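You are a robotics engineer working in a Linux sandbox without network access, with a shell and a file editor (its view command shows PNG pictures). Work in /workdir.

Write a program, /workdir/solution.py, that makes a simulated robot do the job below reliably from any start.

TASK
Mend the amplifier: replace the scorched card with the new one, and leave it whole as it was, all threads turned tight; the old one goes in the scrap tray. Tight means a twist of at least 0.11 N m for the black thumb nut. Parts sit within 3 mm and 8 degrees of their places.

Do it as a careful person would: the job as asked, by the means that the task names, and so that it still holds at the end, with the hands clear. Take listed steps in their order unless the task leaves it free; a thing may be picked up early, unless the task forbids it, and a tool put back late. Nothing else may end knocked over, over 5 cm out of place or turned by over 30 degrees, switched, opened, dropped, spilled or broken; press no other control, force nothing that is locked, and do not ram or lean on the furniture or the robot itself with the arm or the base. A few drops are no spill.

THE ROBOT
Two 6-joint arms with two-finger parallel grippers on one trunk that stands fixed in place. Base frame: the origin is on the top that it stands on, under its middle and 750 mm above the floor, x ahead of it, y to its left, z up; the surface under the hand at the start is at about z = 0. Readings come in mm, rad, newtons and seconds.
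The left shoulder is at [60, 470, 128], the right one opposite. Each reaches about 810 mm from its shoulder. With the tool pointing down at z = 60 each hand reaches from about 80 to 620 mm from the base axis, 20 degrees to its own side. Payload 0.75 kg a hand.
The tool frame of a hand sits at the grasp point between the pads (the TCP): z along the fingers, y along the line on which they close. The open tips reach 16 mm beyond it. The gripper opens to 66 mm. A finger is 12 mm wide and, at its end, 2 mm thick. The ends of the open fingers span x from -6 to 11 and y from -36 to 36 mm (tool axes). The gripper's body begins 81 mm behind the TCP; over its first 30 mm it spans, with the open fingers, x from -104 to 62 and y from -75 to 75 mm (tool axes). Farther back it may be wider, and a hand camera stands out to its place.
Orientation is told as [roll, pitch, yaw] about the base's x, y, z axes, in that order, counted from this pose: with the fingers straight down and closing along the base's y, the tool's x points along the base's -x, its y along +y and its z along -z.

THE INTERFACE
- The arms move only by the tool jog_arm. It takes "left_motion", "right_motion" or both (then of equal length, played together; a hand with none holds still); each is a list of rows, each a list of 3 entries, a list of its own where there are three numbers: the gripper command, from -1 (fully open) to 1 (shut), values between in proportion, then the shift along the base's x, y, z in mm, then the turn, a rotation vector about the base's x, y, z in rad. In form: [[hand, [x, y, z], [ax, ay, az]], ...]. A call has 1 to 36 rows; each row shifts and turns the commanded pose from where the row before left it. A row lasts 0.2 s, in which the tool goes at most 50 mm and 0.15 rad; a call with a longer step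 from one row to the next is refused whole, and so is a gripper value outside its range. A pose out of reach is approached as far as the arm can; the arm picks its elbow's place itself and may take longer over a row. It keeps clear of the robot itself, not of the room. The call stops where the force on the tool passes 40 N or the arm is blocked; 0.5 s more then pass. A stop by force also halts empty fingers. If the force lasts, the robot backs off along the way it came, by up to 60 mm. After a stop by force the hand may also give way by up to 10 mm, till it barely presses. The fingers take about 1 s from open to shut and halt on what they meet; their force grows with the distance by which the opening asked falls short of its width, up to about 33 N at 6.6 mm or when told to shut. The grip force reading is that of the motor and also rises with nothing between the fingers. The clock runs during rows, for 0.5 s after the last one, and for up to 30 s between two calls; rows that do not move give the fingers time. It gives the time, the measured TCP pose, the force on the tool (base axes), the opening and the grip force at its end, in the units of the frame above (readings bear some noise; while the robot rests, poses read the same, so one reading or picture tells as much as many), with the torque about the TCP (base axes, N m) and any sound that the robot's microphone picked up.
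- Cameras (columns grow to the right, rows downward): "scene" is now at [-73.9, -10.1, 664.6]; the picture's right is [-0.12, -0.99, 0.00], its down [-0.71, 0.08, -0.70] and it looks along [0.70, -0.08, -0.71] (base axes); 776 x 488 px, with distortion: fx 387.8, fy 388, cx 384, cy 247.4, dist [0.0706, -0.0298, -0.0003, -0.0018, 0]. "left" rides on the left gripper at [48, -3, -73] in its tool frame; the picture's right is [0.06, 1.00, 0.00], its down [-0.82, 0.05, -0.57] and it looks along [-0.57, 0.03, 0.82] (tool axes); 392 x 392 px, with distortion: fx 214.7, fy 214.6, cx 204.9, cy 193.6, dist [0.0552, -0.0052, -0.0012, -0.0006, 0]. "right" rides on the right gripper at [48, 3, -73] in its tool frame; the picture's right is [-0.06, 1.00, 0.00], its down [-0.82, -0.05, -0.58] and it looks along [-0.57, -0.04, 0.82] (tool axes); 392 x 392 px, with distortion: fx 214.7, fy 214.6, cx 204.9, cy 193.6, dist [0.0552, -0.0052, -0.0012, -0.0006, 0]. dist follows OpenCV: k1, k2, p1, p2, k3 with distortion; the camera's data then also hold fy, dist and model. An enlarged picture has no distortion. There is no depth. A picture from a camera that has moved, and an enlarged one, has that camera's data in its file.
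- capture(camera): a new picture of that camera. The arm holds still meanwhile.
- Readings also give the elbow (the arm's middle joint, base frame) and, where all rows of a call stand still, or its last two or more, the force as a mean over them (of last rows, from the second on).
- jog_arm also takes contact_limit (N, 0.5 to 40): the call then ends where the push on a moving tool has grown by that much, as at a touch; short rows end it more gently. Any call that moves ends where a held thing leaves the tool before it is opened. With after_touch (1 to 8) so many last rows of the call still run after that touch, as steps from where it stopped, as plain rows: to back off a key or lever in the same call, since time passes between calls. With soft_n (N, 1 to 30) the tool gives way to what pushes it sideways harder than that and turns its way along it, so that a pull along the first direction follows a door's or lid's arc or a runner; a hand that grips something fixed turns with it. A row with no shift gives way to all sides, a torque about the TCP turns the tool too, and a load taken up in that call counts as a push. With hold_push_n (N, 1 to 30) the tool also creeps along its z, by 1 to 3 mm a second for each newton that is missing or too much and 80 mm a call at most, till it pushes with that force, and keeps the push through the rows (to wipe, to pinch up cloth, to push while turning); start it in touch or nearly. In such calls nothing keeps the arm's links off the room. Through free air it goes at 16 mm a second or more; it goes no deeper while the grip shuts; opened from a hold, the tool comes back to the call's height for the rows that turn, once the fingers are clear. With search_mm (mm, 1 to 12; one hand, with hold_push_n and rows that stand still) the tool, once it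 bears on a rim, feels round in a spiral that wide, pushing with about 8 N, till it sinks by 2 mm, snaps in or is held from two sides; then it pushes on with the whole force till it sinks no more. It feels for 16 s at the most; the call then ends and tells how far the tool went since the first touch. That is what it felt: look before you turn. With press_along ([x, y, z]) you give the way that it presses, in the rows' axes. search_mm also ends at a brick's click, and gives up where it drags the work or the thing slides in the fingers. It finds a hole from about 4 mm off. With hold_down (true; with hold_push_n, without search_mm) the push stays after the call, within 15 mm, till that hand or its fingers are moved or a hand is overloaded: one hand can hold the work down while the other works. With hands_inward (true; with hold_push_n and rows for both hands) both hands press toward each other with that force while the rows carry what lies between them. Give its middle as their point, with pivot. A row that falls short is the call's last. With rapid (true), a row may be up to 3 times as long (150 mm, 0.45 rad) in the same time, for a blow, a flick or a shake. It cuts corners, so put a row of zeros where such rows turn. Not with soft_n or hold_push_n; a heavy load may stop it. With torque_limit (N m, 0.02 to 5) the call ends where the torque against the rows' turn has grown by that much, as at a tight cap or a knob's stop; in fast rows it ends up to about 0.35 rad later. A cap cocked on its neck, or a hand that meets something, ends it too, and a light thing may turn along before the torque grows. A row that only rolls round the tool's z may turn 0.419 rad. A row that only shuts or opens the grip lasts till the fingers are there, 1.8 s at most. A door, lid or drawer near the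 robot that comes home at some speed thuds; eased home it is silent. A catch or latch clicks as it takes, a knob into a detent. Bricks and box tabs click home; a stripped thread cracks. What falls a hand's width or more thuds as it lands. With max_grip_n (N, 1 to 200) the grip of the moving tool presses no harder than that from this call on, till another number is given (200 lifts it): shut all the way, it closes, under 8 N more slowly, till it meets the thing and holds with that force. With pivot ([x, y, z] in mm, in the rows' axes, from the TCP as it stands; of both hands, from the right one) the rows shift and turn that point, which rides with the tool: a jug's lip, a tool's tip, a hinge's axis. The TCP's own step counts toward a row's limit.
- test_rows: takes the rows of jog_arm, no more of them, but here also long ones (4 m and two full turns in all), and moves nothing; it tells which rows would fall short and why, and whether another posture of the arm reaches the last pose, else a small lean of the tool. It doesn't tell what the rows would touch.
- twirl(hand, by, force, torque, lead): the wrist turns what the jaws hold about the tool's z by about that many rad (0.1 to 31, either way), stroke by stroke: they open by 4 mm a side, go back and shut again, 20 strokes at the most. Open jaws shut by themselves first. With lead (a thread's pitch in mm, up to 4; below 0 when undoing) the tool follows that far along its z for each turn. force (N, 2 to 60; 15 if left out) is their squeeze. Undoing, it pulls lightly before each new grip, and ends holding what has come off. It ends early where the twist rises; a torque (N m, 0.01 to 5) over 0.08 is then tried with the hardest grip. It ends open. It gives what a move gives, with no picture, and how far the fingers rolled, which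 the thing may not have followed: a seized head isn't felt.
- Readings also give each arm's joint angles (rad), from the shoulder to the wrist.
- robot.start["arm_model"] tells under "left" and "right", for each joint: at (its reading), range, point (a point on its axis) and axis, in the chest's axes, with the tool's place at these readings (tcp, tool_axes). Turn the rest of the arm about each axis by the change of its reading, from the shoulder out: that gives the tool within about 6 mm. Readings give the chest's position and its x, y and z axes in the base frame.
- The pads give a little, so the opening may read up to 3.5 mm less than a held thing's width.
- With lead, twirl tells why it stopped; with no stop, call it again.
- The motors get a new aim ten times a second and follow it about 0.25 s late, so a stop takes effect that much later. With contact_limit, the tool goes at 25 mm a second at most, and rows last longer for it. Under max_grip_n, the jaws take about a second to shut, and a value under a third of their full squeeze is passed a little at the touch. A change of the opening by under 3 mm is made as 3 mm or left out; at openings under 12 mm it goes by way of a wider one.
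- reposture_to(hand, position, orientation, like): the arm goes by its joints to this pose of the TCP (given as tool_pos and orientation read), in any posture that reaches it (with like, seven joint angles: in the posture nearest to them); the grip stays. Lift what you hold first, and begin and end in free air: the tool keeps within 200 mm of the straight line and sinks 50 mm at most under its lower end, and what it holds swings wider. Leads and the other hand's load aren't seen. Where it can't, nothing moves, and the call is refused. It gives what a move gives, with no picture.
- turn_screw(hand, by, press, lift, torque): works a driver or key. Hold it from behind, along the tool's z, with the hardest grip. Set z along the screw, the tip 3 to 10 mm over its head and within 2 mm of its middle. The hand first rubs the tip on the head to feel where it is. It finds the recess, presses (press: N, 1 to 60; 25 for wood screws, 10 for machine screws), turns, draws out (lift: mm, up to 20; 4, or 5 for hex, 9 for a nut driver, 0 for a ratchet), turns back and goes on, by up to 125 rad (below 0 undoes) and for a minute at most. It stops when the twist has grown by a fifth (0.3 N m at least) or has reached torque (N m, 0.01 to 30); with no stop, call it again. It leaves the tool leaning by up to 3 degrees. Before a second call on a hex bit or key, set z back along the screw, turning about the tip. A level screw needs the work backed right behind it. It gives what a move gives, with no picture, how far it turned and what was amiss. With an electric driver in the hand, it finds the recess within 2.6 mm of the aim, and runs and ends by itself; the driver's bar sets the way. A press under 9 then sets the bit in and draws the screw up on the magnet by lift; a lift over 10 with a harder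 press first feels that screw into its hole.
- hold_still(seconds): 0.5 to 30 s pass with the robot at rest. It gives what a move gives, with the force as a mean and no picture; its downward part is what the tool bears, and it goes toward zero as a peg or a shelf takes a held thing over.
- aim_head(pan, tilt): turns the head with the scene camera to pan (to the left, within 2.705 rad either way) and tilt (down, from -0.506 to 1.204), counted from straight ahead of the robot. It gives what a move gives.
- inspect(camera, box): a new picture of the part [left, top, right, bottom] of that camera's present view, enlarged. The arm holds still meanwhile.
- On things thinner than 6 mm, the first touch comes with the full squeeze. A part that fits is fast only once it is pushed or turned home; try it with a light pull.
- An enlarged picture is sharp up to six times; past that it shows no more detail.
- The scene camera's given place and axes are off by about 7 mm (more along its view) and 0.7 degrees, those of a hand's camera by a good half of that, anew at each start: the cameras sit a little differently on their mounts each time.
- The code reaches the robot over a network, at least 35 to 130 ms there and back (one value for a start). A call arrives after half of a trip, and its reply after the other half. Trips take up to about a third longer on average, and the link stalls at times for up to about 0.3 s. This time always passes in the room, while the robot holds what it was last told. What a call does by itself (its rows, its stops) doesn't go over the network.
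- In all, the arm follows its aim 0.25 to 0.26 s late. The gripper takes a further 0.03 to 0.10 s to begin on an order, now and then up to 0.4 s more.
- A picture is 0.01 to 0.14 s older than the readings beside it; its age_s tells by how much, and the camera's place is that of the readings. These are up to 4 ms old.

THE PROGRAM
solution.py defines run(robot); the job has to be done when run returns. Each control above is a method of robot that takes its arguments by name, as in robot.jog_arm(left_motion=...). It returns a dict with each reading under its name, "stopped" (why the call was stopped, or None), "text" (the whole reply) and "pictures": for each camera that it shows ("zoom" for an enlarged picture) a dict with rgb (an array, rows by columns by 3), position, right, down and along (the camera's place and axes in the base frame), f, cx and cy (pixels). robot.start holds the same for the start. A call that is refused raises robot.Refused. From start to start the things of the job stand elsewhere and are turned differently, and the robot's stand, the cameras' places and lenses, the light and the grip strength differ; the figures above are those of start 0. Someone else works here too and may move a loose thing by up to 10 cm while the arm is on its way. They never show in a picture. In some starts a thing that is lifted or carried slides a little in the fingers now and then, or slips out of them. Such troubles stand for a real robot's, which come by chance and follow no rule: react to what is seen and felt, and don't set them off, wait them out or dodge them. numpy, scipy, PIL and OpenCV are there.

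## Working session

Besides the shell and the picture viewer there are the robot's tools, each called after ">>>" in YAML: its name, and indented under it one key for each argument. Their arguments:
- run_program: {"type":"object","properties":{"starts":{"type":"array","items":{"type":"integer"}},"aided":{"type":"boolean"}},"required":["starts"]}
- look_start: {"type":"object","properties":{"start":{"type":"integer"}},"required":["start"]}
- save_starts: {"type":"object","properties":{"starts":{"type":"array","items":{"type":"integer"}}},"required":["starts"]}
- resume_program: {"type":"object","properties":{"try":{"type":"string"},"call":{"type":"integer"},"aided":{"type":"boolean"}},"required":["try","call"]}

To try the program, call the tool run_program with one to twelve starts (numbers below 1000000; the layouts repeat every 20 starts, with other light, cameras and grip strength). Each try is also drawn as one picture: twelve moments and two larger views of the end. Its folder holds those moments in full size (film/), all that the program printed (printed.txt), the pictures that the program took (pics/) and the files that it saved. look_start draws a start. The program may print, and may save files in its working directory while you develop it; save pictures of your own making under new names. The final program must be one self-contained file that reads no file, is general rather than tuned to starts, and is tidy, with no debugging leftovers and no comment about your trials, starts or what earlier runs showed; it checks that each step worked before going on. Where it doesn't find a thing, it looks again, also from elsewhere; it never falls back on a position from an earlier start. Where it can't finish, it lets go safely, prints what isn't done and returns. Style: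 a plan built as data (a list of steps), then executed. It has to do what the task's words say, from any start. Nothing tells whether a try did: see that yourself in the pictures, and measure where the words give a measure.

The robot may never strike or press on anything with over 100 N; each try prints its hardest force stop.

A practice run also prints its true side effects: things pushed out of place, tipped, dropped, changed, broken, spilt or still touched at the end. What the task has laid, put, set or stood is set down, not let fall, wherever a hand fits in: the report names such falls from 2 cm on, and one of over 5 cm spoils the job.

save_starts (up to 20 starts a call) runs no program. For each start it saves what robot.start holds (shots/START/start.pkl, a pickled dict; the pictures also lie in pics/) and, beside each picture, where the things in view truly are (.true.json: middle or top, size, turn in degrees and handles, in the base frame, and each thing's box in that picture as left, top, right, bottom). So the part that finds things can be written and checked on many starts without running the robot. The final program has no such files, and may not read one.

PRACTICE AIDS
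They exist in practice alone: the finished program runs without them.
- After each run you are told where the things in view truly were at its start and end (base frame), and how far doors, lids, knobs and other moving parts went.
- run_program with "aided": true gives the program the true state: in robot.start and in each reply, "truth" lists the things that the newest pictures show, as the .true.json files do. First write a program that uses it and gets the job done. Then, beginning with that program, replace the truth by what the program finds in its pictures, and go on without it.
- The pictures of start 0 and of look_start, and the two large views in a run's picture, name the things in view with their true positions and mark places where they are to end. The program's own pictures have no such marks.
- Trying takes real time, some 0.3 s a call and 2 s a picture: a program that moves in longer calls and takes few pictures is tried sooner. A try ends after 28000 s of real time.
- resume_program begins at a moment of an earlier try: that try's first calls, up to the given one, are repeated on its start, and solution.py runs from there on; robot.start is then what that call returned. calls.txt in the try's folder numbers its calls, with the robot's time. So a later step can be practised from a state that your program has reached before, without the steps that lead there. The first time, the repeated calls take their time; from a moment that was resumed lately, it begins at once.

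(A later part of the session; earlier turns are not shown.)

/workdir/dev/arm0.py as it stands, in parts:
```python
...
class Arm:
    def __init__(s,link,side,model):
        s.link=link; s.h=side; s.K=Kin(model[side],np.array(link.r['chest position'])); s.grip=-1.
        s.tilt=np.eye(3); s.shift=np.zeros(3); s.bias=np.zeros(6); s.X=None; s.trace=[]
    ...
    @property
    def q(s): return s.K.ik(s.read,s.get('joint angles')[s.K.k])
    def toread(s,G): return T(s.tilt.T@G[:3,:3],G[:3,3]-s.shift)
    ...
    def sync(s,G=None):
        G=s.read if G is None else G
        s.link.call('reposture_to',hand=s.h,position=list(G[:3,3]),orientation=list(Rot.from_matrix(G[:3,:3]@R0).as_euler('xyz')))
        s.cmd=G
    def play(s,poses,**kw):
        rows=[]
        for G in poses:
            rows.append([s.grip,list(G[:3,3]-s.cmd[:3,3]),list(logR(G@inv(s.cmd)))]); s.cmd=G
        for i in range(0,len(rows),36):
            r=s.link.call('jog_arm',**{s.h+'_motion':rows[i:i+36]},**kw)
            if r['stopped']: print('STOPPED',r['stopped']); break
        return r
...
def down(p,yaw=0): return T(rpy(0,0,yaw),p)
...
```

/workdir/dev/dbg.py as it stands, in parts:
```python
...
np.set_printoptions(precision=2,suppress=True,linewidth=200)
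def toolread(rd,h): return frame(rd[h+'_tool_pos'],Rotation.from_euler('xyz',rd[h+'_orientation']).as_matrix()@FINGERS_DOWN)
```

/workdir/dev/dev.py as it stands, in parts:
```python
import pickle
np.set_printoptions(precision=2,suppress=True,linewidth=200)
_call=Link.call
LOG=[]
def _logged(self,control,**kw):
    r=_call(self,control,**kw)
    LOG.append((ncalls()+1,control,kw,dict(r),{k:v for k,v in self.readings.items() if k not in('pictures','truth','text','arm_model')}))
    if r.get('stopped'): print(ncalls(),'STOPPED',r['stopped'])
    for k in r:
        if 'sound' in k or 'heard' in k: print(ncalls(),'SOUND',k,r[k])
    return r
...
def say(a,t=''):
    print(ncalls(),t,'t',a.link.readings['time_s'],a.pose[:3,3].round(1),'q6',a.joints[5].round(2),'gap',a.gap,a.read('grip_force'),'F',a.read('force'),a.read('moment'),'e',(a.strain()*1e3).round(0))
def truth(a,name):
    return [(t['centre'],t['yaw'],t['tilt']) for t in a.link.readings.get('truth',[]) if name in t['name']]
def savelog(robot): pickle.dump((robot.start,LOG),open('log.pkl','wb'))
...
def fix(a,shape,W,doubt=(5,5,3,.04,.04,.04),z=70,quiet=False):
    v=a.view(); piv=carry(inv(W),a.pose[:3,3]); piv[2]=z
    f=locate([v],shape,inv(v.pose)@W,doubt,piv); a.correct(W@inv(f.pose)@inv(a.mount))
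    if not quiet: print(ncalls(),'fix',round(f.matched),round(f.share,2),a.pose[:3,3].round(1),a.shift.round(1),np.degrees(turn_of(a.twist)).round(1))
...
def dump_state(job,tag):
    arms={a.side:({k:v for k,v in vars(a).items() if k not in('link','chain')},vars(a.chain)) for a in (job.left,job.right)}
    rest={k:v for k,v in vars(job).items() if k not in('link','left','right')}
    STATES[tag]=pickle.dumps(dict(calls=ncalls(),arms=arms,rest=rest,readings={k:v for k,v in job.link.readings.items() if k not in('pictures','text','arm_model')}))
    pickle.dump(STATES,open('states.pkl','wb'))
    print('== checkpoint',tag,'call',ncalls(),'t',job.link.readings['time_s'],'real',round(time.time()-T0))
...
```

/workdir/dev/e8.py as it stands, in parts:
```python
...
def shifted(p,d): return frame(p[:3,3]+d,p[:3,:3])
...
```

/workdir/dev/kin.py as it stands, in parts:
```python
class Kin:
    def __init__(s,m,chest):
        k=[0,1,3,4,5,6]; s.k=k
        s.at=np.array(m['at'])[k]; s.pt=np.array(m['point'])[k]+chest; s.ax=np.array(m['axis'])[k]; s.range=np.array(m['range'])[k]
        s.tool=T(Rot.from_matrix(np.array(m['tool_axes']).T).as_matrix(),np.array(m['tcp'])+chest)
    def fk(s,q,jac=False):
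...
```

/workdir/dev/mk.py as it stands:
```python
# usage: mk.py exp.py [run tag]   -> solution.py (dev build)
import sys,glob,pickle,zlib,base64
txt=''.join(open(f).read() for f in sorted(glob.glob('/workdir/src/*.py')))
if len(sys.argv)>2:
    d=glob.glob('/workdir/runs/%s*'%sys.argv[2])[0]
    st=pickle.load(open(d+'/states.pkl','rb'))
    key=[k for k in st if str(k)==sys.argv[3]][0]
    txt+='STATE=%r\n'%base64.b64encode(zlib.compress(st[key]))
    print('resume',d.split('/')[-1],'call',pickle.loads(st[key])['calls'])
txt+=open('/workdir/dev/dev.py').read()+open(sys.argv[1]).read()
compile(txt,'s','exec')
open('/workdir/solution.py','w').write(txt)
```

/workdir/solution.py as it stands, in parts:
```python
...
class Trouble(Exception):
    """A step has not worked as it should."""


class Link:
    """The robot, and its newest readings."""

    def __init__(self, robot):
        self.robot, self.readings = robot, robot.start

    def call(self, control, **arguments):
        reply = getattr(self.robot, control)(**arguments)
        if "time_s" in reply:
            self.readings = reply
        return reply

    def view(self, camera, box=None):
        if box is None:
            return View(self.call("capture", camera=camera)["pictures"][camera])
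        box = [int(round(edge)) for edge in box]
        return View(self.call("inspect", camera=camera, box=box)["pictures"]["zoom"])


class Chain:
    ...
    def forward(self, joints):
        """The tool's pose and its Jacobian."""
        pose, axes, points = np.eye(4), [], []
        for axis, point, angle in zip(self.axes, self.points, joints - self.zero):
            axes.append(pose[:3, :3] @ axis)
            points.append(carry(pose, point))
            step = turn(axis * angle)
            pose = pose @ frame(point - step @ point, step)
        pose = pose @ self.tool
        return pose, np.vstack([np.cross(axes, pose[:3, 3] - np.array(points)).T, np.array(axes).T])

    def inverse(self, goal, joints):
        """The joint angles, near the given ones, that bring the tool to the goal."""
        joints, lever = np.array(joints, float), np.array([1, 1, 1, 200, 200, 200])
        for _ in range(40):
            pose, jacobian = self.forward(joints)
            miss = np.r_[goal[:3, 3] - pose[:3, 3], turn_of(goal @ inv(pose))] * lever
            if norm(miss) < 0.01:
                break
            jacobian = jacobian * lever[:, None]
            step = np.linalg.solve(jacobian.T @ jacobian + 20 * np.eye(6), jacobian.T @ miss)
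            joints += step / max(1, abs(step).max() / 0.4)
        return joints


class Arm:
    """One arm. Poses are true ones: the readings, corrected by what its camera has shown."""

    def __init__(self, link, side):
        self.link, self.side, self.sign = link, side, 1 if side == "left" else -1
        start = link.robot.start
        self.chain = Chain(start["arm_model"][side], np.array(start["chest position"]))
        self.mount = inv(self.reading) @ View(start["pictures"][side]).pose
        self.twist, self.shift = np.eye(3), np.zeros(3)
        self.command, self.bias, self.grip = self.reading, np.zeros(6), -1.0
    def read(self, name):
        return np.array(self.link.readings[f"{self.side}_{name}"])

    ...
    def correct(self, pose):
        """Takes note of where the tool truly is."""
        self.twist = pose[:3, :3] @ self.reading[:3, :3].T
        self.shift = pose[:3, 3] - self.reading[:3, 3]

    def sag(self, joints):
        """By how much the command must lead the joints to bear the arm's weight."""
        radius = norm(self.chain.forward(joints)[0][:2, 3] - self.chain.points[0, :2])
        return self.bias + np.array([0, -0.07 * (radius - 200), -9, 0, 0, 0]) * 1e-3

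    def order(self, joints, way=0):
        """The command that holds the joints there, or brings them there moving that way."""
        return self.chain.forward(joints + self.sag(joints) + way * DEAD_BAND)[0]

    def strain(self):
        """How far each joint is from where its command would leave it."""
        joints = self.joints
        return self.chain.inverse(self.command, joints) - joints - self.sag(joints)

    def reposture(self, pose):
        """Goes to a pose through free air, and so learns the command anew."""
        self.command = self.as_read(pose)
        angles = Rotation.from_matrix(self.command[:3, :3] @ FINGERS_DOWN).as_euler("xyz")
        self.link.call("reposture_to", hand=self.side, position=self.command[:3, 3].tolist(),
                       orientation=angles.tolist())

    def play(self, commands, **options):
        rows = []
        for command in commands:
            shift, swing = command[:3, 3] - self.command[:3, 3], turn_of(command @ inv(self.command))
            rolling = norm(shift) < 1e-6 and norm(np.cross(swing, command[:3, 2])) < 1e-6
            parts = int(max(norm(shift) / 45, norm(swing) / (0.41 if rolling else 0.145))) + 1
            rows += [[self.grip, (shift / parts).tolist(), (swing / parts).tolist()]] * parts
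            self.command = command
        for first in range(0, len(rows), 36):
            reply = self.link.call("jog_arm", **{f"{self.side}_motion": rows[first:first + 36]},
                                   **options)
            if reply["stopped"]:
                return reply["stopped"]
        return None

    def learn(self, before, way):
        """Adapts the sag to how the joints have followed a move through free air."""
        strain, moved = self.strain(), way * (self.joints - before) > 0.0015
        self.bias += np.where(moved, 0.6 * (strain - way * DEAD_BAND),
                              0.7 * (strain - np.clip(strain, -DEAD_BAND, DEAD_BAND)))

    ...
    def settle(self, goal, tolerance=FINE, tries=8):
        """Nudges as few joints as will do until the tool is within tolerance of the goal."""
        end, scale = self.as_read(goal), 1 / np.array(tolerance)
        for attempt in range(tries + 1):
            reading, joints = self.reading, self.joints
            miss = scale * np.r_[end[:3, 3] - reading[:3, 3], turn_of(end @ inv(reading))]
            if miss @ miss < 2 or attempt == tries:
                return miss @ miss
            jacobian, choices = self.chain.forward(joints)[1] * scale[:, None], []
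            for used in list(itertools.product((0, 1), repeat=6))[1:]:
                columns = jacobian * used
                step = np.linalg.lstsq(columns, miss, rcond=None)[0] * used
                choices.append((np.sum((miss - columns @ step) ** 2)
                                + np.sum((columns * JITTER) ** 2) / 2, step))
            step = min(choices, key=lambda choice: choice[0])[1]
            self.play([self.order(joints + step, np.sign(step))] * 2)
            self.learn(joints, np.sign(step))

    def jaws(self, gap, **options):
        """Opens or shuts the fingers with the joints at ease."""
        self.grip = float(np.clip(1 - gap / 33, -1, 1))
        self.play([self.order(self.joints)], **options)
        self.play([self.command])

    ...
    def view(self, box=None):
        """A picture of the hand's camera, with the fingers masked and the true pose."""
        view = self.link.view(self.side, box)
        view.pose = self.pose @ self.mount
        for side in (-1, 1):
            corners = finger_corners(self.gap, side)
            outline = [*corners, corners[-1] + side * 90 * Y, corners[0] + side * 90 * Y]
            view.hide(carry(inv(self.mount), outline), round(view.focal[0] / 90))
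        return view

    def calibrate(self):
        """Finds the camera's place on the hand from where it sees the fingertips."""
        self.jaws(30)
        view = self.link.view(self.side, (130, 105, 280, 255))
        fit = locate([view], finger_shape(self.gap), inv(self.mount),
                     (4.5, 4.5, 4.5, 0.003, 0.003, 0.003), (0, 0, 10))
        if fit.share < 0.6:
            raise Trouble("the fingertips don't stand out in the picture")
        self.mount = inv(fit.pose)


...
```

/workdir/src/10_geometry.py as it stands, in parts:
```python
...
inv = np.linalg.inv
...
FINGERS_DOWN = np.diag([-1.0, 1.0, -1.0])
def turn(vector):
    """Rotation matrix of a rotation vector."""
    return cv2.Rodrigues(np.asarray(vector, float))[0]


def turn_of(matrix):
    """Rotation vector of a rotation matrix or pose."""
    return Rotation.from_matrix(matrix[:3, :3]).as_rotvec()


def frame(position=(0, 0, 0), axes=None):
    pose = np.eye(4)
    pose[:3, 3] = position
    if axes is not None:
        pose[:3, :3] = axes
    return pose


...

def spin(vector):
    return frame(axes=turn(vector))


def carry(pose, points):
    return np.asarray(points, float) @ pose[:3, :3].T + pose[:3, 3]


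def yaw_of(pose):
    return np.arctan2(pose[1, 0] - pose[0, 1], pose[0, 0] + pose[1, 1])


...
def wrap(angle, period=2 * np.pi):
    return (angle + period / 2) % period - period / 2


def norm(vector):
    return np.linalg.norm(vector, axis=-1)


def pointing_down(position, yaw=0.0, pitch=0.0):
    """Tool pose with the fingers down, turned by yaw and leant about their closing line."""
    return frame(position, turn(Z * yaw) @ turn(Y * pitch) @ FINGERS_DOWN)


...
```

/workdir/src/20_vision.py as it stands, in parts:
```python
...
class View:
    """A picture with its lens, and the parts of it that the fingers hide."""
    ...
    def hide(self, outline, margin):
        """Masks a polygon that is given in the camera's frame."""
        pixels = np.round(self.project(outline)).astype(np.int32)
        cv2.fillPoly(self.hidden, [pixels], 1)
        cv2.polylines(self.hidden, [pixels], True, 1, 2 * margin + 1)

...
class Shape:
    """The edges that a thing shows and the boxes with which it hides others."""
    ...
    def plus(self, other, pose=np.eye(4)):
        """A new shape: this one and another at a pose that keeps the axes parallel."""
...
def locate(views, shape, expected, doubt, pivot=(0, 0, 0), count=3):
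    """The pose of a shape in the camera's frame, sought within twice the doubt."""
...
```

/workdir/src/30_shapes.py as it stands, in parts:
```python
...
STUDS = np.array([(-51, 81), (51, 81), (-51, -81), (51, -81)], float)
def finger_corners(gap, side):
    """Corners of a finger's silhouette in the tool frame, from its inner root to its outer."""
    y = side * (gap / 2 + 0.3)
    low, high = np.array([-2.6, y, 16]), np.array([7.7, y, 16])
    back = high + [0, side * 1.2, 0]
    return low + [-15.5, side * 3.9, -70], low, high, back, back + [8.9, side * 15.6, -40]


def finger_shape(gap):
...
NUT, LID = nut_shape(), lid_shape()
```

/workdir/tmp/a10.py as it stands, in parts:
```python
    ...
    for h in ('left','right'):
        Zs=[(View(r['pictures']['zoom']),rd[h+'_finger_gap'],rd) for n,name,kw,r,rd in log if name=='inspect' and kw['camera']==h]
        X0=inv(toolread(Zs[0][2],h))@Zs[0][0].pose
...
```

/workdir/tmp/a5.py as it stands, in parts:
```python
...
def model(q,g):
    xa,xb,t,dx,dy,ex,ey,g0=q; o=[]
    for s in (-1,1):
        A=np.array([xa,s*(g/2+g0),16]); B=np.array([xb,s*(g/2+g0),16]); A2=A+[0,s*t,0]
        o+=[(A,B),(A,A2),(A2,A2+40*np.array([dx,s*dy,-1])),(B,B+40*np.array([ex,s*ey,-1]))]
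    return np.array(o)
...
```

View /workdir/tmp/a.png

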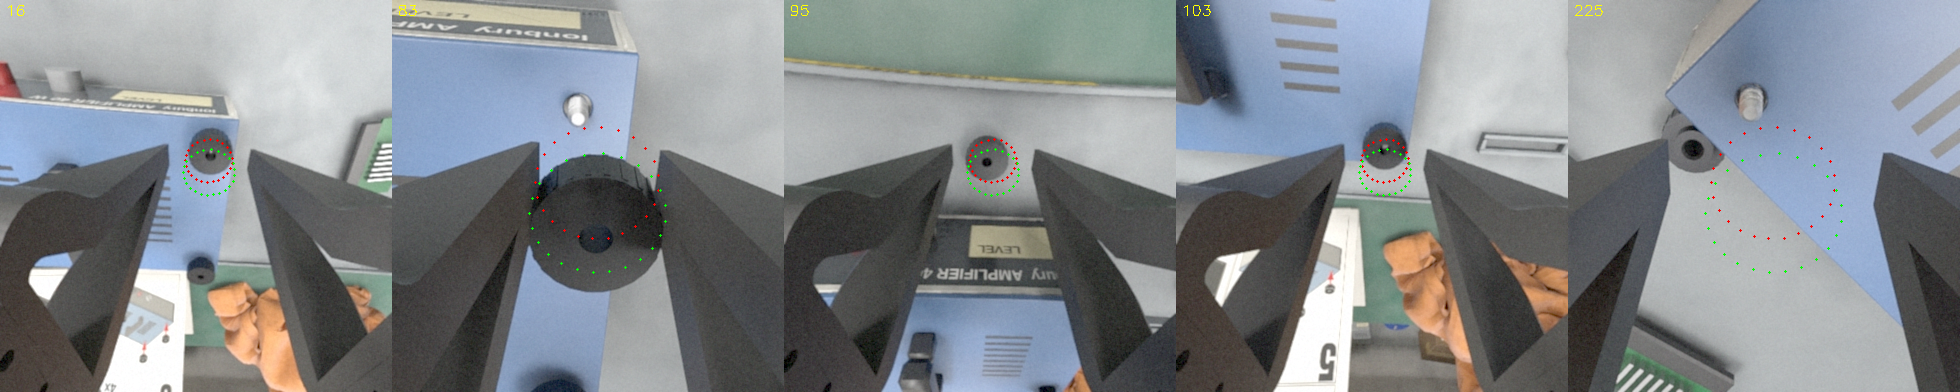

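```bash
cd /workdir; python3 - <<'EOF'
s=open('src/40_arm.py').read()
a=s.index('    def play(self'); b=s.index('    def learn(self')
s=s[:a]+'''    def rows(self, commands):
        """Rows that lead through the commands, none longer than a row may be."""
        rows = []
        for command in commands:
            shift, swing = command[:3, 3] - self.command[:3, 3], turn_of(command @ inv(self.command))
            rolling = norm(shift) < 1e-6 and norm(np.cross(swing, command[:3, 2])) < 1e-6
            parts = int(max(norm(shift) / 48, norm(swing) / (0.4185 if rolling else 0.147))) + 1
            rows += [[self.grip, (shift / parts).tolist(), (swing / parts).tolist()]] * parts
            self.command = command
        return rows

    def gripping(self, gap):
        """The row that opens or shuts the fingers."""
        self.grip = float(np.clip(1 - gap / 33, -1, 1))
        return self.rows([self.command])

    def rolling(self, wrist):
        """The rows that turn the last joint alone, to this angle about the tool's z."""
        angle = wrist - self.chain.sense * self.chain.inverse(self.command, self.joints_of_command)[5]
        count, start = int(abs(angle) / 0.4185) + 1, self.command
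        return self.rows([start @ spin(Z * angle * k / count) for k in range(1, count + 1)])

    def send(self, rows, **options):
        for first in range(0, len(rows), 36):
            reply = self.link.call("jog_arm", **{f"{self.side}_motion": rows[first:first + 36]},
                                   **options)
            if reply["stopped"]:
                return reply["stopped"]
        return None

'''+s[b:]
open('src/40_arm.py','w').write(s)
EOF
cat > src/40_arm.py <<'EOF'
# ---------------------------------------------------------------------- arms

JOINTS = [0, 1, 3, 4, 5, 6]
DEAD_BAND = np.array([5, 11, 5.5, 3, 4, 5]) * 1e-3   # by which friction holds each joint back
JITTER = np.array([1.3, 2, 2.2, 1.8, 2.2, 2]) * 1e-3  # by which a joint that moves lands off
WRIST_END = 2.925                                     # the last joint's reach either way
FINE = (0.5, 0.5, 0.8, 0.012, 0.012, 0.012)
FAIR = (0.9, 0.9, 1.1, 0.018, 0.018, 0.025)
ROUGH = (1.5, 1.5, 1.5, 0.025, 0.025, 0.025)


class Trouble(Exception):
    """A step has not worked as it should."""


class Link:
    """The robot, and its newest readings."""

    def __init__(self, robot):
        self.robot, self.readings = robot, robot.start

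    def call(self, control, **arguments):
        reply = getattr(self.robot, control)(**arguments)
        if "time_s" in reply:
            self.readings = reply
        return reply

    def view(self, camera, box=None):
        if box is None:
            return View(self.call("capture", camera=camera)["pictures"][camera])
        box = [int(round(edge)) for edge in box]
        return View(self.call("inspect", camera=camera, box=box)["pictures"]["zoom"])


class Chain:
    """Kinematics of one arm. The last joint counts as a roll about the tool's z."""

    def __init__(self, model, chest):
        axes = Rotation.from_matrix(np.array(model["tool_axes"]).T).as_matrix()
        self.tool = frame(np.array(model["tcp"]) + chest, axes)
        self.signs = np.r_[np.ones(5), np.sign(np.dot(model["axis"][6], axes[:, 2]))]
        self.zero = np.array(model["at"])[JOINTS] * self.signs
        self.points = np.array(model["point"])[JOINTS] + chest
        self.axes = np.array(model["axis"])[JOINTS] * self.signs[:, None]
        self.axes /= norm(self.axes)[:, None]
        self.limits = np.array(model["range"])[JOINTS]

    def forward(self, joints):
        """The tool's pose and its Jacobian."""
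        pose, axes, points = np.eye(4), [], []
        for axis, point, angle in zip(self.axes, self.points, joints - self.zero):
            axes.append(pose[:3, :3] @ axis)
            points.append(carry(pose, point))
            step = turn(axis * angle)
            pose = pose @ frame(point - step @ point, step)
        pose = pose @ self.tool
        return pose, np.vstack([np.cross(axes, pose[:3, 3] - np.array(points)).T, np.array(axes).T])

    def inverse(self, goal, joints):
        """The joint angles, near the given ones, that bring the tool to the goal."""
        joints, lever = np.array(joints, float), np.array([1, 1, 1, 200, 200, 200])
        for _ in range(40):
            pose, jacobian = self.forward(joints)
            miss = np.r_[goal[:3, 3] - pose[:3, 3], turn_of(goal @ inv(pose))] * lever
            if norm(miss) < 0.01:
                break
            jacobian = jacobian * lever[:, None]
            step = np.linalg.solve(jacobian.T @ jacobian + 20 * np.eye(6), jacobian.T @ miss)
            joints += step / max(1, abs(step).max() / 0.4)
        return joints


class Arm:
    """One arm. Poses are true ones: the readings, corrected by what its camera has shown."""

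    def __init__(self, link, side):
        self.link, self.side, self.sign = link, side, 1 if side == "left" else -1
        start = link.robot.start
        self.chain = Chain(start["arm_model"][side], np.array(start["chest position"]))
        self.mount = inv(self.reading) @ View(start["pictures"][side]).pose
        self.twist, self.shift = np.eye(3), np.zeros(3)
        self.command, self.bias, self.grip = self.reading, np.zeros(6), -1.0
        self.wrist = self.joints[5]

    def read(self, name):
        return np.array(self.link.readings[f"{self.side}_{name}"])

    @property
    def reading(self):
        axes = Rotation.from_euler("xyz", self.read("orientation")).as_matrix() @ FINGERS_DOWN
        return frame(self.read("tool_pos"), axes)

    @property
    def pose(self):
        reading = self.reading
        return frame(reading[:3, 3] + self.shift, self.twist @ reading[:3, :3])

    @property
    def joints(self):
        return self.chain.inverse(self.reading, self.read("joint angles")[JOINTS] * self.chain.signs)

    @property
    def gap(self):
        return float(self.read("finger_gap"))

    def as_read(self, pose):
        return frame(pose[:3, 3] - self.shift, self.twist.T @ pose[:3, :3])

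    def correct(self, pose):
        """Takes note of where the tool truly is."""
        self.twist = pose[:3, :3] @ self.reading[:3, :3].T
        self.shift = pose[:3, 3] - self.reading[:3, 3]

    def sag(self, joints):
        """By how much the command must lead the joints to bear the arm's weight."""
        radius = norm(self.chain.forward(joints)[0][:2, 3] - self.chain.points[0, :2])
        return self.bias + np.array([0, -0.07 * (radius - 200), -9, 0, 0, 0]) * 1e-3

    def order(self, joints, way=0):
        """The command that holds the joints there, or brings them there moving that way."""
        return self.chain.forward(joints + self.sag(joints) + way * DEAD_BAND)[0]

    def strain(self):
        """How far each joint is from where its command would leave it."""
        joints = self.joints
        return self.chain.inverse(self.command, joints) - joints - self.sag(joints)

    def learn(self, before, way):
        """Adapts the sag to how the joints have followed a move through free air."""
        strain, moved = self.strain(), way * (self.joints - before) > 0.0015
        self.bias += np.clip(np.where(moved, 0.6 * (strain - way * DEAD_BAND),
                                      0.7 * (strain - np.clip(strain, -DEAD_BAND, DEAD_BAND))),
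                             -0.006, 0.006)

    def rows(self, *commands):
        """Rows that lead through the commands, none longer than a row may be."""
        rows = []
        for command in commands:
            shift, swing = command[:3, 3] - self.command[:3, 3], turn_of(command @ inv(self.command))
            parts = int(max(norm(shift) / 48, norm(swing) / 0.147)) + 1
            rows += [[self.grip, (shift / parts).tolist(), (swing / parts).tolist()]] * parts
            self.command = command
        return rows

    def gripping(self, gap):
        """The row that opens or shuts the fingers."""
        self.grip = float(np.clip(1 - gap / 33, -1, 1))
        return self.rows(self.command)

    def rolling(self, angle, rate=0.418):
        """The rows that turn the last joint alone."""
        count = int(abs(angle) / rate) + 1
        self.command = self.command @ spin(Z * angle)
        return [[self.grip, [0, 0, 0], (self.command[:3, 2] * angle / count).tolist()]] * count

    def send(self, rows, **options):
        for first in range(0, len(rows), 36):
            reply = self.link.call("jog_arm", **{f"{self.side}_motion": rows[first:first + 36]},
                                   **options)
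            if reply["stopped"]:
                return reply["stopped"]
        return None

    def reposture(self, pose):
        """Goes to a pose through free air, and so learns the command anew."""
        self.command = self.as_read(pose)
        angles = Rotation.from_matrix(self.command[:3, :3] @ FINGERS_DOWN).as_euler("xyz")
        self.link.call("reposture_to", hand=self.side, position=self.command[:3, 3].tolist(),
                       orientation=angles.tolist())

    def line(self, joints, goal, pace):
        """Rows for a straight line with each joint's friction allowed for, and how it ends."""
        start, end = self.chain.forward(joints)[0], self.as_read(goal)
        shift, swing = end[:3, 3] - start[:3, 3], turn_of(end @ inv(start))
        count = int(max(norm(shift) / pace, norm(swing) / 0.12)) + 1
        rows = []
        for part in np.arange(1, count + 1) / count:
            ahead = self.chain.inverse(frame(start[:3, 3] + shift * part,
                                             turn(swing * part) @ start[:3, :3]), joints)
            way = np.sign(ahead - joints) * (abs(ahead - joints) * count > 0.003)
            rows += self.rows(self.order(ahead, way))
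            joints = ahead
        return rows, joints, way

    def move(self, goal, pace=25.0, free=True):
        """A straight line at about pace mm a row."""
        before = self.joints
        rows, _, way = self.line(before, goal, pace)
        if not self.send(rows + self.rows(self.command)) and free:
            self.learn(before, way)

    def travel(self, goal, height):
        """Up to a height, across with the wrist turned the way that is open, and down."""
        joints, rows = self.joints, []
        if self.pose[2, 3] < height - 3:
            rows, joints, _ = self.line(joints, at_height(self.pose, height), 30)
        above = at_height(goal, max(height, goal[2, 3]))
        angle = wrap(self.chain.inverse(self.as_read(above), joints)[5]) - joints[5]
        if abs(angle) > 1.0:
            rows += self.rolling(angle)
            joints = joints + np.eye(6)[5] * angle
        across, joints, way = self.line(joints, above, 42)
        rows, before = rows + across, self.joints
        if goal[2, 3] < height - 3:
            rows += self.rows(self.command)
            before, (down, _, way) = joints, self.line(joints, goal, 22)
            rows += down
        if not self.send(rows + self.rows(self.command)):
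            self.learn(before, way)

    def settle(self, goal, tolerance=FINE, tries=8):
        """Nudges as few joints as will do until the tool is within tolerance of the goal."""
        end, scale = self.as_read(goal), 1 / np.array(tolerance)
        for attempt in range(tries + 1):
            reading, joints = self.reading, self.joints
            miss = scale * np.r_[end[:3, 3] - reading[:3, 3], turn_of(end @ inv(reading))]
            if miss @ miss < 2 or attempt == tries:
                return miss @ miss
            jacobian, choices = self.chain.forward(joints)[1] * scale[:, None], []
            for used in list(itertools.product((0, 1), repeat=6))[1:]:
                columns = jacobian * used
                step = np.linalg.lstsq(columns, miss, rcond=None)[0] * used
                choices.append((np.sum((miss - columns @ step) ** 2)
                                + np.sum((columns * JITTER) ** 2) / 2, step))
            step = min(choices, key=lambda choice: choice[0])[1]
            self.send(self.rows(self.order(joints + step, np.sign(step)), self.command)[:1]
                      if False else self.rows(*[self.order(joints + step, np.sign(step))] * 2))
            self.learn(joints, np.sign(step))

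    def easing(self):
        """The row that takes the strain off the joints."""
        return self.rows(self.order(self.joints))

    def jaws(self, gap, **options):
        """Opens or shuts the fingers with the joints at ease."""
        self.send(self.easing() + self.gripping(gap), **options)

    def view(self, box=None):
        """A picture of the hand's camera, with the fingers masked and the true pose."""
        view = self.link.view(self.side, box)
        view.pose = self.pose @ self.mount
        for side in (-1, 1):
            corners = finger_corners(self.gap, side)
            outline = [*corners, corners[-1] + side * 90 * Y, corners[0] + side * 90 * Y]
            view.hide(carry(inv(self.mount), outline), round(view.focal[0] / 90))
        return view

    def calibrate(self):
        """Finds the camera's place on the hand from where it sees the fingertips."""
        self.jaws(30)
        view = self.link.view(self.side, (130, 105, 280, 255))
        fit = locate([view], finger_shape(self.gap), inv(self.mount),
                     (4.5, 4.5, 4.5, 0.003, 0.003, 0.003), (0, 0, 10))
        if fit.share < 0.6:
            raise Trouble("the fingertips don't stand out in the picture")
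        self.mount = inv(fit.pose)


EOF
python3 - <<'EOF'
s=open('/workdir/src/40_arm.py').read()
s=s.replace('''            self.send(self.rows(self.order(joints + step, np.sign(step)), self.command)[:1]
                      if False else self.rows(*[self.order(joints + step, np.sign(step))] * 2))
''','''            self.send(self.rows(*[self.order(joints + step, np.sign(step))] * 2))
''').replace("        self.wrist = self.joints[5]\n","")
open('/workdir/src/40_arm.py','w').write(s)
s=open('/workdir/src/10_geometry.py').read()
s=s.replace('''def spin(vector):''','''def shifted(pose, shift):
    return frame(pose[:3, 3] + shift, pose[:3, :3])


def at_height(pose, z):
    return shifted(pose, Z * (z - pose[2, 3]))


def spin(vector):''')
open('/workdir/src/10_geometry.py','w').write(s)
s=open('/workdir/dev/dev.py').read()
s=s.replace("import pickle\n","import pickle\nimport builtins\ndef print(*a):\n    with open('out.txt','a') as f: builtins.print(*[str(x).replace('np.float64','') for x in a],file=f)\n",1)
open('/workdir/dev/dev.py','w').write(s)
EOF
cat > dev/e9.py <<'EOF'
class J: pass
def heading(a): return yaw_of(a.pose@frame(axes=FINGERS_DOWN))
def home(j,a): a.travel(pointing_down(carry(j.W,(-100,a.sign*310,190))),150)
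def closed(j):
    sh=Shape().plus(LID,frame((0,0,63)))
    for i in range(4):
        if i not in j.off: sh=sh.plus(NUT,frame((*STUDS[i],66)))
    return sh
def undo(j,a,k,spot):
    W=j.W; N=carry(W,(*STUDS[k],0)); sh=closed(j)
    a.grip=1-36/33
    a.travel(pointing_down(N+[0,0,112]),135); fix(a,sh,W,(8,8,4,.04,.04,.05))
    if k in(0,2):
        for w in (-1.5,-3,3,1.5):
            if abs(w)==3: w=np.sign(w)*2.9
            a.send(a.rolling(w-a.joints[5])); print('axis test',w,a.reading[:3,3]); fix(a,sh,W)
        a.send(a.rolling(a.sign*-.9-a.joints[5]))
    a.move(pointing_down(N+[0,0,103])); fix(a,sh,W)
    a.send(a.easing()+a.rolling(WRIST_END-a.joints[5]))
    G=pointing_down(N+[0,0,85],heading(a))@frame((-1,0,0))
    a.move(G,pace=8); print(a.settle(G,FAIR)); say(a)
    rows=a.easing()
    for s in range(7):
        if s: rows=a.gripping(31)+a.rows(shifted(a.command,Z*.75))+a.rolling(2*WRIST_END)
        a.send(rows+a.gripping(0)+a.rolling(-2*WRIST_END)); say(a,'stroke %d'%s)
        if s in(0,6): a.view((130,90,280,240))
    say(a,truth(a,'lid'))
    a.move(shifted(a.pose,Z*12),pace=4,free=False); say(a,'lifted'); fix(a,Shape().plus(LID,frame((0,0,63))),W)
    j.off.append(k)
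    S=carry(W,(*spot,0))
    a.travel(pointing_down(S+[0,0,34]),130); a.view((130,90,280,240)); say(a,'over')
    a.move(pointing_down(S+[0,0,21]),pace=4,free=False); say(a,'down')
    a.jaws(36); a.move(shifted(a.pose,Z*28)); a.view(); a.send(a.easing()); print(truth(a,'nut'))
def run(robot):
    try:
        j=J(); j.link=L=Link(robot); j.left=A=Arm(L,'left'); j.right=B=Arm(L,'right'); j.off=[]
        y0=[t for t in robot.start['truth'] if t['name']=='amplifier lid'][0]['centre'][1]
        j.W=W=frame((340,y0,0))
        B.reposture(pointing_down((240,y0-310,150))); B.calibrate()
        A.reposture(pointing_down((230,y0+310,150))); A.calibrate()
        L.view('scene'); dump_state(j,'cal')
        undo(j,A,0,(-118,30)); dump_state(j,'n0')
        undo(j,A,1,(-118,90)); home(j,A); dump_state(j,'n1')
        undo(j,B,2,(-118,-30)); dump_state(j,'n2')
        undo(j,B,3,(-118,-90)); dump_state(j,'n3')
        a=B; sh=closed(j)
        a.travel(pointing_down(carry(W,(0,0,140))),140); fix(a,sh,W,(8,8,4,.04,.04,.05))
        a.move(pointing_down(carry(W,(0,0,110)))); fix(a,sh,W)
        G=pointing_down(carry(W,(2.5,0,88))); a.move(G,pace=8); a.settle(G,FAIR); a.view(); a.jaws(0); say(a,'handle')
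        a.move(shifted(a.pose,Z*20),pace=4,free=False); say(a,'lifted'); a.view()
        S=carry(W,(-73,-290,0))
        a.travel(pointing_down(S+[0,0,45]),150); a.view(); say(a,'over')
        for z in (36,32,28):
            a.move(pointing_down(S+[0,0,z]),pace=4,free=False); say(a,'down')
        a.jaws(36); a.move(shifted(a.pose,Z*40)); a.view(); home(j,a); dump_state(j,'lid')
        L.view('scene'); a.jaws(66); print(L.readings.get('truth'))
        a.travel(pointing_down(carry(W,(0,0,150))),150); a.view(); a.move(pointing_down(carry(W,(0,-30,110)))); a.view(); home(j,a)
    finally:
        savelog(robot)
EOF
python3 dev/mk.py dev/e9.py
```

```text
(no output)
```

>>> run_program:
  starts: [5,1,9,0,3,15]
  aided: true

```text
start 5: the program ran to its end; ended at 350 s after 155 calls; force stops 0; side effects: none; picture: runs/013_start5/film.png
truly, at the start (base frame, mm): amplifier lid middle [340.0, 20.0, 76.0], turned -90.0 degrees; new card middle [315.0, 237.0, 14.0], turned -171.0 degrees; black thumb nut middle [289.0, 101.0, 73.0], turned -90.0 degrees; black thumb nut middle [391.0, 101.0, 73.0], turned -90.0 degrees; black thumb nut middle [289.0, -61.0, 73.0], turned -90.0 degrees; black thumb nut middle [391.0, -61.0, 73.0], turned -90.0 degrees; scrap top [390.0, -250.0, 9.0], turned -90.0 degrees; bench amplifier middle [335.0, 20.0, 40.0], turned -90.0 degrees; scrap tray middle [390.0, -250.0, 16.0], turned -90.0 degrees; repair tray middle [330.0, 20.0, 7.0], turned -90.0 degrees; amplifier leaflet middle [597.0, -117.0, 133.0], turned -86.0 degrees; team t-shirt middle [602.0, 262.0, 44.0], its own corners (two of the hem, then the upper outer ends) [[509.0, 255.0, 3.0], [612.0, 281.0, 2.0], [521.0, 138.0, 12.0], [534.0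, 322.0, 1.0]], the middle of its top edge [711.0, 231.0, 4.0], 12% lying open
truly, at the end (base frame, mm): yellow retainer bar middle [338.0, -8.0, 57.0], turned -90.0 degrees; amplifier lid middle [262.0, -272.0, 18.0], turned -90.0 degrees; new card middle [315.0, 237.0, 14.0], turned -171.0 degrees; black thumb nut middle [221.0, 51.0, 12.0], turned -28.0 degrees; black thumb nut middle [220.0, 113.0, 12.0], turned -42.0 degrees; black thumb nut middle [221.0, -8.0, 12.0], turned -150.0 degrees; black thumb nut middle [220.0, -67.0, 12.0], turned -162.0 degrees; scorched card middle [338.0, -8.0, 31.0], turned -90.0 degrees; scrap top [390.0, -250.0, 9.0], turned -90.0 degrees; scrap tray middle [390.0, -250.0, 16.0], turned -90.0 degrees; bench amplifier middle [332.0, 20.0, 40.0], turned -90.0 degrees; repair tray middle [330.0, 20.0, 7.0], turned -90.0 degrees; team t-shirt middle [602.0, 262.0, 44.0], its own corners (two of the hem, then the upper outer ends) [[509.0, 255.0, 3.0], [612.0, 281.0, 2.0], [521.0, 138.0, 12.0], [534.0, 322.0, 1.0]], the middle of its top edge [711.0, 231.0, 4.0], 12% lying open; amplifier leaflet middle [597.0, -117.0, 133.0], turned -86.0 degrees

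start 1: the program ran to its end; ended at 359 s after 158 calls; force stops 2, the hardest at 42 N; side effects: none; picture: runs/013_start1/film.png
truly, at the start (base frame, mm): amplifier lid middle [340.0, 70.0, 76.0], turned -90.0 degrees; new card middle [322.0, 261.0, 14.0], turned 135.0 degrees; black thumb nut middle [289.0, 151.0, 73.0], turned -90.0 degrees; black thumb nut middle [391.0, 151.0, 73.0], turned -90.0 degrees; black thumb nut middle [289.0, -11.0, 73.0], turned -90.0 degrees; black thumb nut middle [391.0, -11.0, 73.0], turned -90.0 degrees; scrap top [390.0, -200.0, 9.0], turned -90.0 degrees; bench amplifier middle [335.0, 70.0, 40.0], turned -90.0 degrees; repair tray middle [330.0, 70.0, 7.0], turned -90.0 degrees; scrap tray middle [390.0, -200.0, 16.0], turned -90.0 degrees; amplifier leaflet middle [604.0, -194.0, 133.0], turned -90.0 degrees; team t-shirt middle [602.0, 312.0, 44.0], its own corners (two of the hem, then the upper outer ends) [[509.0, 305.0, 3.0], [612.0, 331.0, 2.0], [521.0, 188.0, 12.0], [534.0, 372.0, 1.0]], the middle of its top edge [711.0, 281.0, 4.0], 12% lying open
truly, at the end (base frame, mm): amplifier lid middle [340.0, 96.0, 76.0], turned -85.0 degrees; new card middle [322.0, 261.0, 14.0], turned 135.0 degrees; black thumb nut middle [216.0, 98.0, 12.0], turned -68.0 degrees; black thumb nut middle [222.0, 160.0, 12.0], turned -33.0 degrees; black thumb nut middle [201.0, 27.0, 12.0], turned 84.0 degrees; black thumb nut middle [200.0, -36.0, 12.0], turned 21.0 degrees; scrap top [388.0, -232.0, 9.0], turned -72.0 degrees; scrap tray middle [388.0, -232.0, 16.0], turned -72.0 degrees; bench amplifier middle [333.0, 94.0, 40.0], turned -85.0 degrees; amplifier leaflet middle [604.0, -194.0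, 133.0], turned -90.0 degrees; repair tray middle [330.0, 70.0, 7.0], turned -90.0 degrees; team t-shirt middle [602.0, 312.0, 44.0], its own corners (two of the hem, then the upper outer ends) [[509.0, 305.0, 3.0], [612.0, 331.0, 2.0], [521.0, 188.0, 12.0], [534.0, 372.0, 1.0]], the middle of its top edge [711.0, 281.0, 4.0], 12% lying open

start 9: the program ran to its end; ended at 361 s after 163 calls; force stops 0; side effects: none; picture: runs/013_start9/film.png
truly, at the start (base frame, mm): amplifier lid middle [340.0, -30.0, 76.0], turned -90.0 degrees; new card middle [342.0, 197.0, 14.0], turned -153.0 degrees; black thumb nut middle [289.0, 51.0, 73.0], turned -90.0 degrees; black thumb nut middle [391.0, 51.0, 73.0], turned -90.0 degrees; black thumb nut middle [289.0, -111.0, 73.0], turned -90.0 degrees; black thumb nut middle [391.0, -111.0, 73.0], turned -90.0 degrees; scrap top [390.0, -300.0, 9.0], turned -90.0 degrees; bench amplifier middle [334.0, -30.0, 40.0], turned -90.0 degrees; scrap tray middle [390.0, -300.0, 16.0], turned -90.0 degrees; repair tray middle [330.0, -30.0, 7.0], turned -90.0 degrees; amplifier leaflet middle [616.0, -171.0, 133.0], turned -90.0 degrees; team t-shirt middle [602.0, 212.0, 44.0], its own corners (two of the hem, then the upper outer ends) [[509.0, 205.0, 3.0], [612.0, 231.0, 2.0], [521.0, 88.0, 12.0], [534.0, 272.0, 1.0]], the middle of its top edge [711.0, 181.0, 4.0], 12% lying open
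truly, at the end (base frame, mm): yellow retainer bar middle [338.0, -59.0, 57.0], turned -90.0 degrees; amplifier lid middle [267.0, -325.0, 18.0], turned -88.0 degrees; new card middle [342.0, 197.0, 14.0], turned -153.0 degrees; black thumb nut middle [221.0, 0.0, 12.0], turned -29.0 degrees; black thumb nut middle [218.0, 59.0, 12.0], turned -48.0 degrees; black thumb nut middle [218.0, -58.0, 12.0], turned -131.0 degrees; black thumb nut middle [220.0, -119.0, 12.0], turned -123.0 degrees; scorched card middle [338.0, -59.0, 31.0], turned -90.0 degrees; scrap top [390.0, -300.0, 9.0], turned -90.0 degrees; scrap tray middle [390.0, -300.0, 16.0], turned -90.0 degrees; bench amplifier middle [333.0, -31.0, 40.0], turned -90.0 degrees; repair tray middle [330.0, -30.0, 7.0], turned -90.0 degrees; team t-shirt middle [602.0, 212.0, 44.0], its own corners (two of the hem, then the upper outer ends) [[509.0, 205.0, 3.0], [612.0, 231.0, 2.0], [521.0, 88.0, 12.0], [534.0, 272.0, 1.0]], the middle of its top edge [711.0, 181.0, 4.0], 12% lying open; amplifier leaflet middle [616.0, -171.0, 133.0], turned -90.0 degrees

start 0: the program ran to its end; ended at 351 s after 162 calls; force stops 0; side effects: none; picture: runs/013_start0/film.png
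truly, at the start (base frame, mm): amplifier lid middle [340.0, 20.0, 76.0], turned -90.0 degrees; new card middle [509.0, 78.0, 9.0], turned 171.0 degrees; black thumb nut middle [289.0, 101.0, 73.0], turned -90.0 degrees; black thumb nut middle [391.0, 101.0, 73.0], turned -90.0 degrees; black thumb nut middle [289.0, -61.0, 73.0], turned -90.0 degrees; black thumb nut middle [391.0, -61.0, 73.0], turned -90.0 degrees; scrap top [390.0, -250.0, 9.0], turned -90.0 degrees; bench amplifier middle [335.0, 20.0, 40.0], turned -90.0 degrees; repair tray middle [330.0, 20.0, 7.0], turned -90.0 degrees; scrap tray middle [390.0, -250.0, 16.0], turned -90.0 degrees; amplifier leaflet middle [596.0, -189.0, 133.0], turned -93.0 degrees; team t-shirt middle [602.0, 262.0, 44.0], its own corners (two of the hem, then the upper outer ends) [[509.0, 255.0, 3.0], [612.0, 281.0, 2.0], [521.0, 138.0, 12.0], [534.0, 322.0, 1.0]], the middle of its top edge [711.0, 231.0, 4.0], 12% lying open
truly, at the end (base frame, mm): yellow retainer bar middle [339.0, -9.0, 57.0], turned -91.0 degrees; amplifier lid middle [266.0, -273.0, 18.0], turned -88.0 degrees; new card middle [509.0, 78.0, 9.0], turned 171.0 degrees; black thumb nut middle [221.0, 48.0, 12.0], turned -44.0 degrees; black thumb nut middle [218.0, 107.0, 12.0], turned -42.0 degrees; black thumb nut middle [220.0, -8.0, 12.0], turned -149.0 degrees; black thumb nut middle [221.0, -70.0, 12.0], turned -134.0 degrees; scorched card middle [339.0, -9.0, 31.0], turned -91.0 degrees; scrap top [390.0, -250.0, 9.0], turned -90.0 degrees; scrap tray middle [390.0, -250.0, 16.0], turned -90.0 degrees; bench amplifier middle [333.0, 19.0, 40.0], turned -91.0 degrees; amplifier leaflet middle [596.0, -189.0, 133.0], turned -93.0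 degrees; repair tray middle [330.0, 20.0, 7.0], turned -90.0 degrees; team t-shirt middle [602.0, 262.0, 44.0], its own corners (two of the hem, then the upper outer ends) [[509.0, 255.0, 3.0], [612.0, 281.0, 2.0], [521.0, 138.0, 12.0], [534.0, 322.0, 1.0]], the middle of its top edge [711.0, 231.0, 4.0], 12% lying open

start 3: the program ran to its end; ended at 349 s after 152 calls; force stops 0; side effects: none; picture: runs/013_start3/film.png
truly, at the start (base frame, mm): amplifier lid middle [340.0, 20.0, 76.0], turned -90.0 degrees; new card middle [430.0, 255.0, 14.0], turned 4.0 degrees; black thumb nut middle [289.0, 101.0, 73.0], turned -90.0 degrees; black thumb nut middle [391.0, 101.0, 73.0], turned -90.0 degrees; black thumb nut middle [289.0, -61.0, 73.0], turned -90.0 degrees; black thumb nut middle [391.0, -61.0, 73.0], turned -90.0 degrees; scrap top [390.0, -250.0, 9.0], turned -90.0 degrees; bench amplifier middle [335.0, 20.0, 40.0], turned -90.0 degrees; repair tray middle [330.0, 20.0, 7.0], turned -90.0 degrees; scrap tray middle [390.0, -250.0, 16.0], turned -90.0 degrees; amplifier leaflet middle [605.0, -137.0, 133.0], turned -86.0 degrees; team t-shirt middle [602.0, 262.0, 44.0], its own corners (two of the hem, then the upper outer ends) [[509.0, 255.0, 3.0], [612.0, 281.0, 2.0], [521.0, 138.0, 12.0], [534.0, 322.0, 1.0]], the middle of its top edge [711.0, 231.0, 4.0], 12% lying open
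truly, at the end (base frame, mm): yellow retainer bar middle [338.0, -9.0, 57.0], turned -90.0 degrees; amplifier lid middle [263.0, -277.0, 18.0], turned -88.0 degrees; new card middle [430.0, 255.0, 14.0], turned 4.0 degrees; black thumb nut middle [221.0, 49.0, 12.0], turned -23.0 degrees; black thumb nut middle [220.0, 110.0, 12.0], turned -33.0 degrees; black thumb nut middle [220.0, -10.0, 12.0], turned -143.0 degrees; black thumb nut middle [217.0, -72.0, 12.0], turned -164.0 degrees; scorched card middle [338.0, -9.0, 31.0], turned -90.0 degrees; scrap top [390.0, -250.0, 9.0], turned -90.0 degrees; scrap tray middle [390.0, -250.0, 16.0], turned -90.0 degrees; bench amplifier middle [333.0, 19.0, 40.0], turned -90.0 degrees; repair tray middle [330.0, 20.0, 7.0], turned -90.0 degrees; team t-shirt middle [602.0, 262.0, 44.0], its own corners (two of the hem, then the upper outer ends) [[509.0, 255.0, 3.0], [612.0, 281.0, 2.0], [521.0, 138.0, 12.0], [534.0, 322.0, 1.0]], the middle of its top edge [711.0, 231.0, 4.0], 12% lying open; amplifier leaflet middle [605.0, -137.0, 133.0], turned -86.0 degrees

start 15: the program ran to its end; ended at 362 s after 153 calls; force stops 0; side effects: none; picture: runs/013_start15/film.png
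truly, at the start (base frame, mm): amplifier lid middle [340.0, 20.0, 76.0], turned -90.0 degrees; new card middle [436.0, 83.0, 14.0], turned 107.0 degrees; black thumb nut middle [289.0, 101.0, 73.0], turned -90.0 degrees; black thumb nut middle [391.0, 101.0, 73.0], turned -90.0 degrees; black thumb nut middle [289.0, -61.0, 73.0], turned -90.0 degrees; black thumb nut middle [391.0, -61.0, 73.0], turned -90.0 degrees; scrap top [390.0, -250.0, 9.0], turned -90.0 degrees; bench amplifier middle [335.0, 20.0, 40.0], turned -90.0 degrees; repair tray middle [330.0, 20.0, 7.0], turned -90.0 degrees; scrap tray middle [390.0, -250.0, 16.0], turned -90.0 degrees; amplifier leaflet middle [602.0, -135.0, 133.0], turned -92.0 degrees; team t-shirt middle [602.0, 262.0, 44.0], its own corners (two of the hem, then the upper outer ends) [[509.0, 255.0, 3.0], [612.0, 281.0, 2.0], [521.0, 138.0, 12.0], [534.0, 322.0, 1.0]], the middle of its top edge [711.0, 231.0, 4.0], 12% lying open
truly, at the end (base frame, mm): yellow retainer bar middle [338.0, -9.0, 57.0], turned -90.0 degrees; amplifier lid middle [262.0, -270.0, 18.0], turned -92.0 degrees; new card middle [436.0, 83.0, 14.0], turned 107.0 degrees; black thumb nut middle [220.0, 49.0, 12.0], turned -36.0 degrees; black thumb nut middle [219.0, 111.0, 12.0], turned -39.0 degrees; black thumb nut middle [220.0, -10.0, 12.0], turned -151.0 degrees; black thumb nut middle [218.0, -71.0, 12.0], turned -136.0 degrees; scorched card middle [338.0, -9.0, 31.0], turned -90.0 degrees; scrap top [390.0, -250.0, 9.0], turned -90.0 degrees; scrap tray middle [390.0, -250.0, 16.0], turned -90.0 degrees; bench amplifier middle [333.0, 19.0, 40.0], turned -90.0 degrees; repair tray middle [330.0, 20.0, 7.0], turned -90.0 degrees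; team t-shirt middle [602.0, 262.0, 44.0], its own corners (two of the hem, then the upper outer ends) [[509.0, 255.0, 3.0], [612.0, 281.0, 2.0], [521.0, 138.0, 12.0], [534.0, 322.0, 1.0]], the middle of its top edge [711.0, 231.0, 4.0], 12% lying open; amplifier leaflet middle [602.0, -135.0, 133.0], turned -92.0 degrees
```

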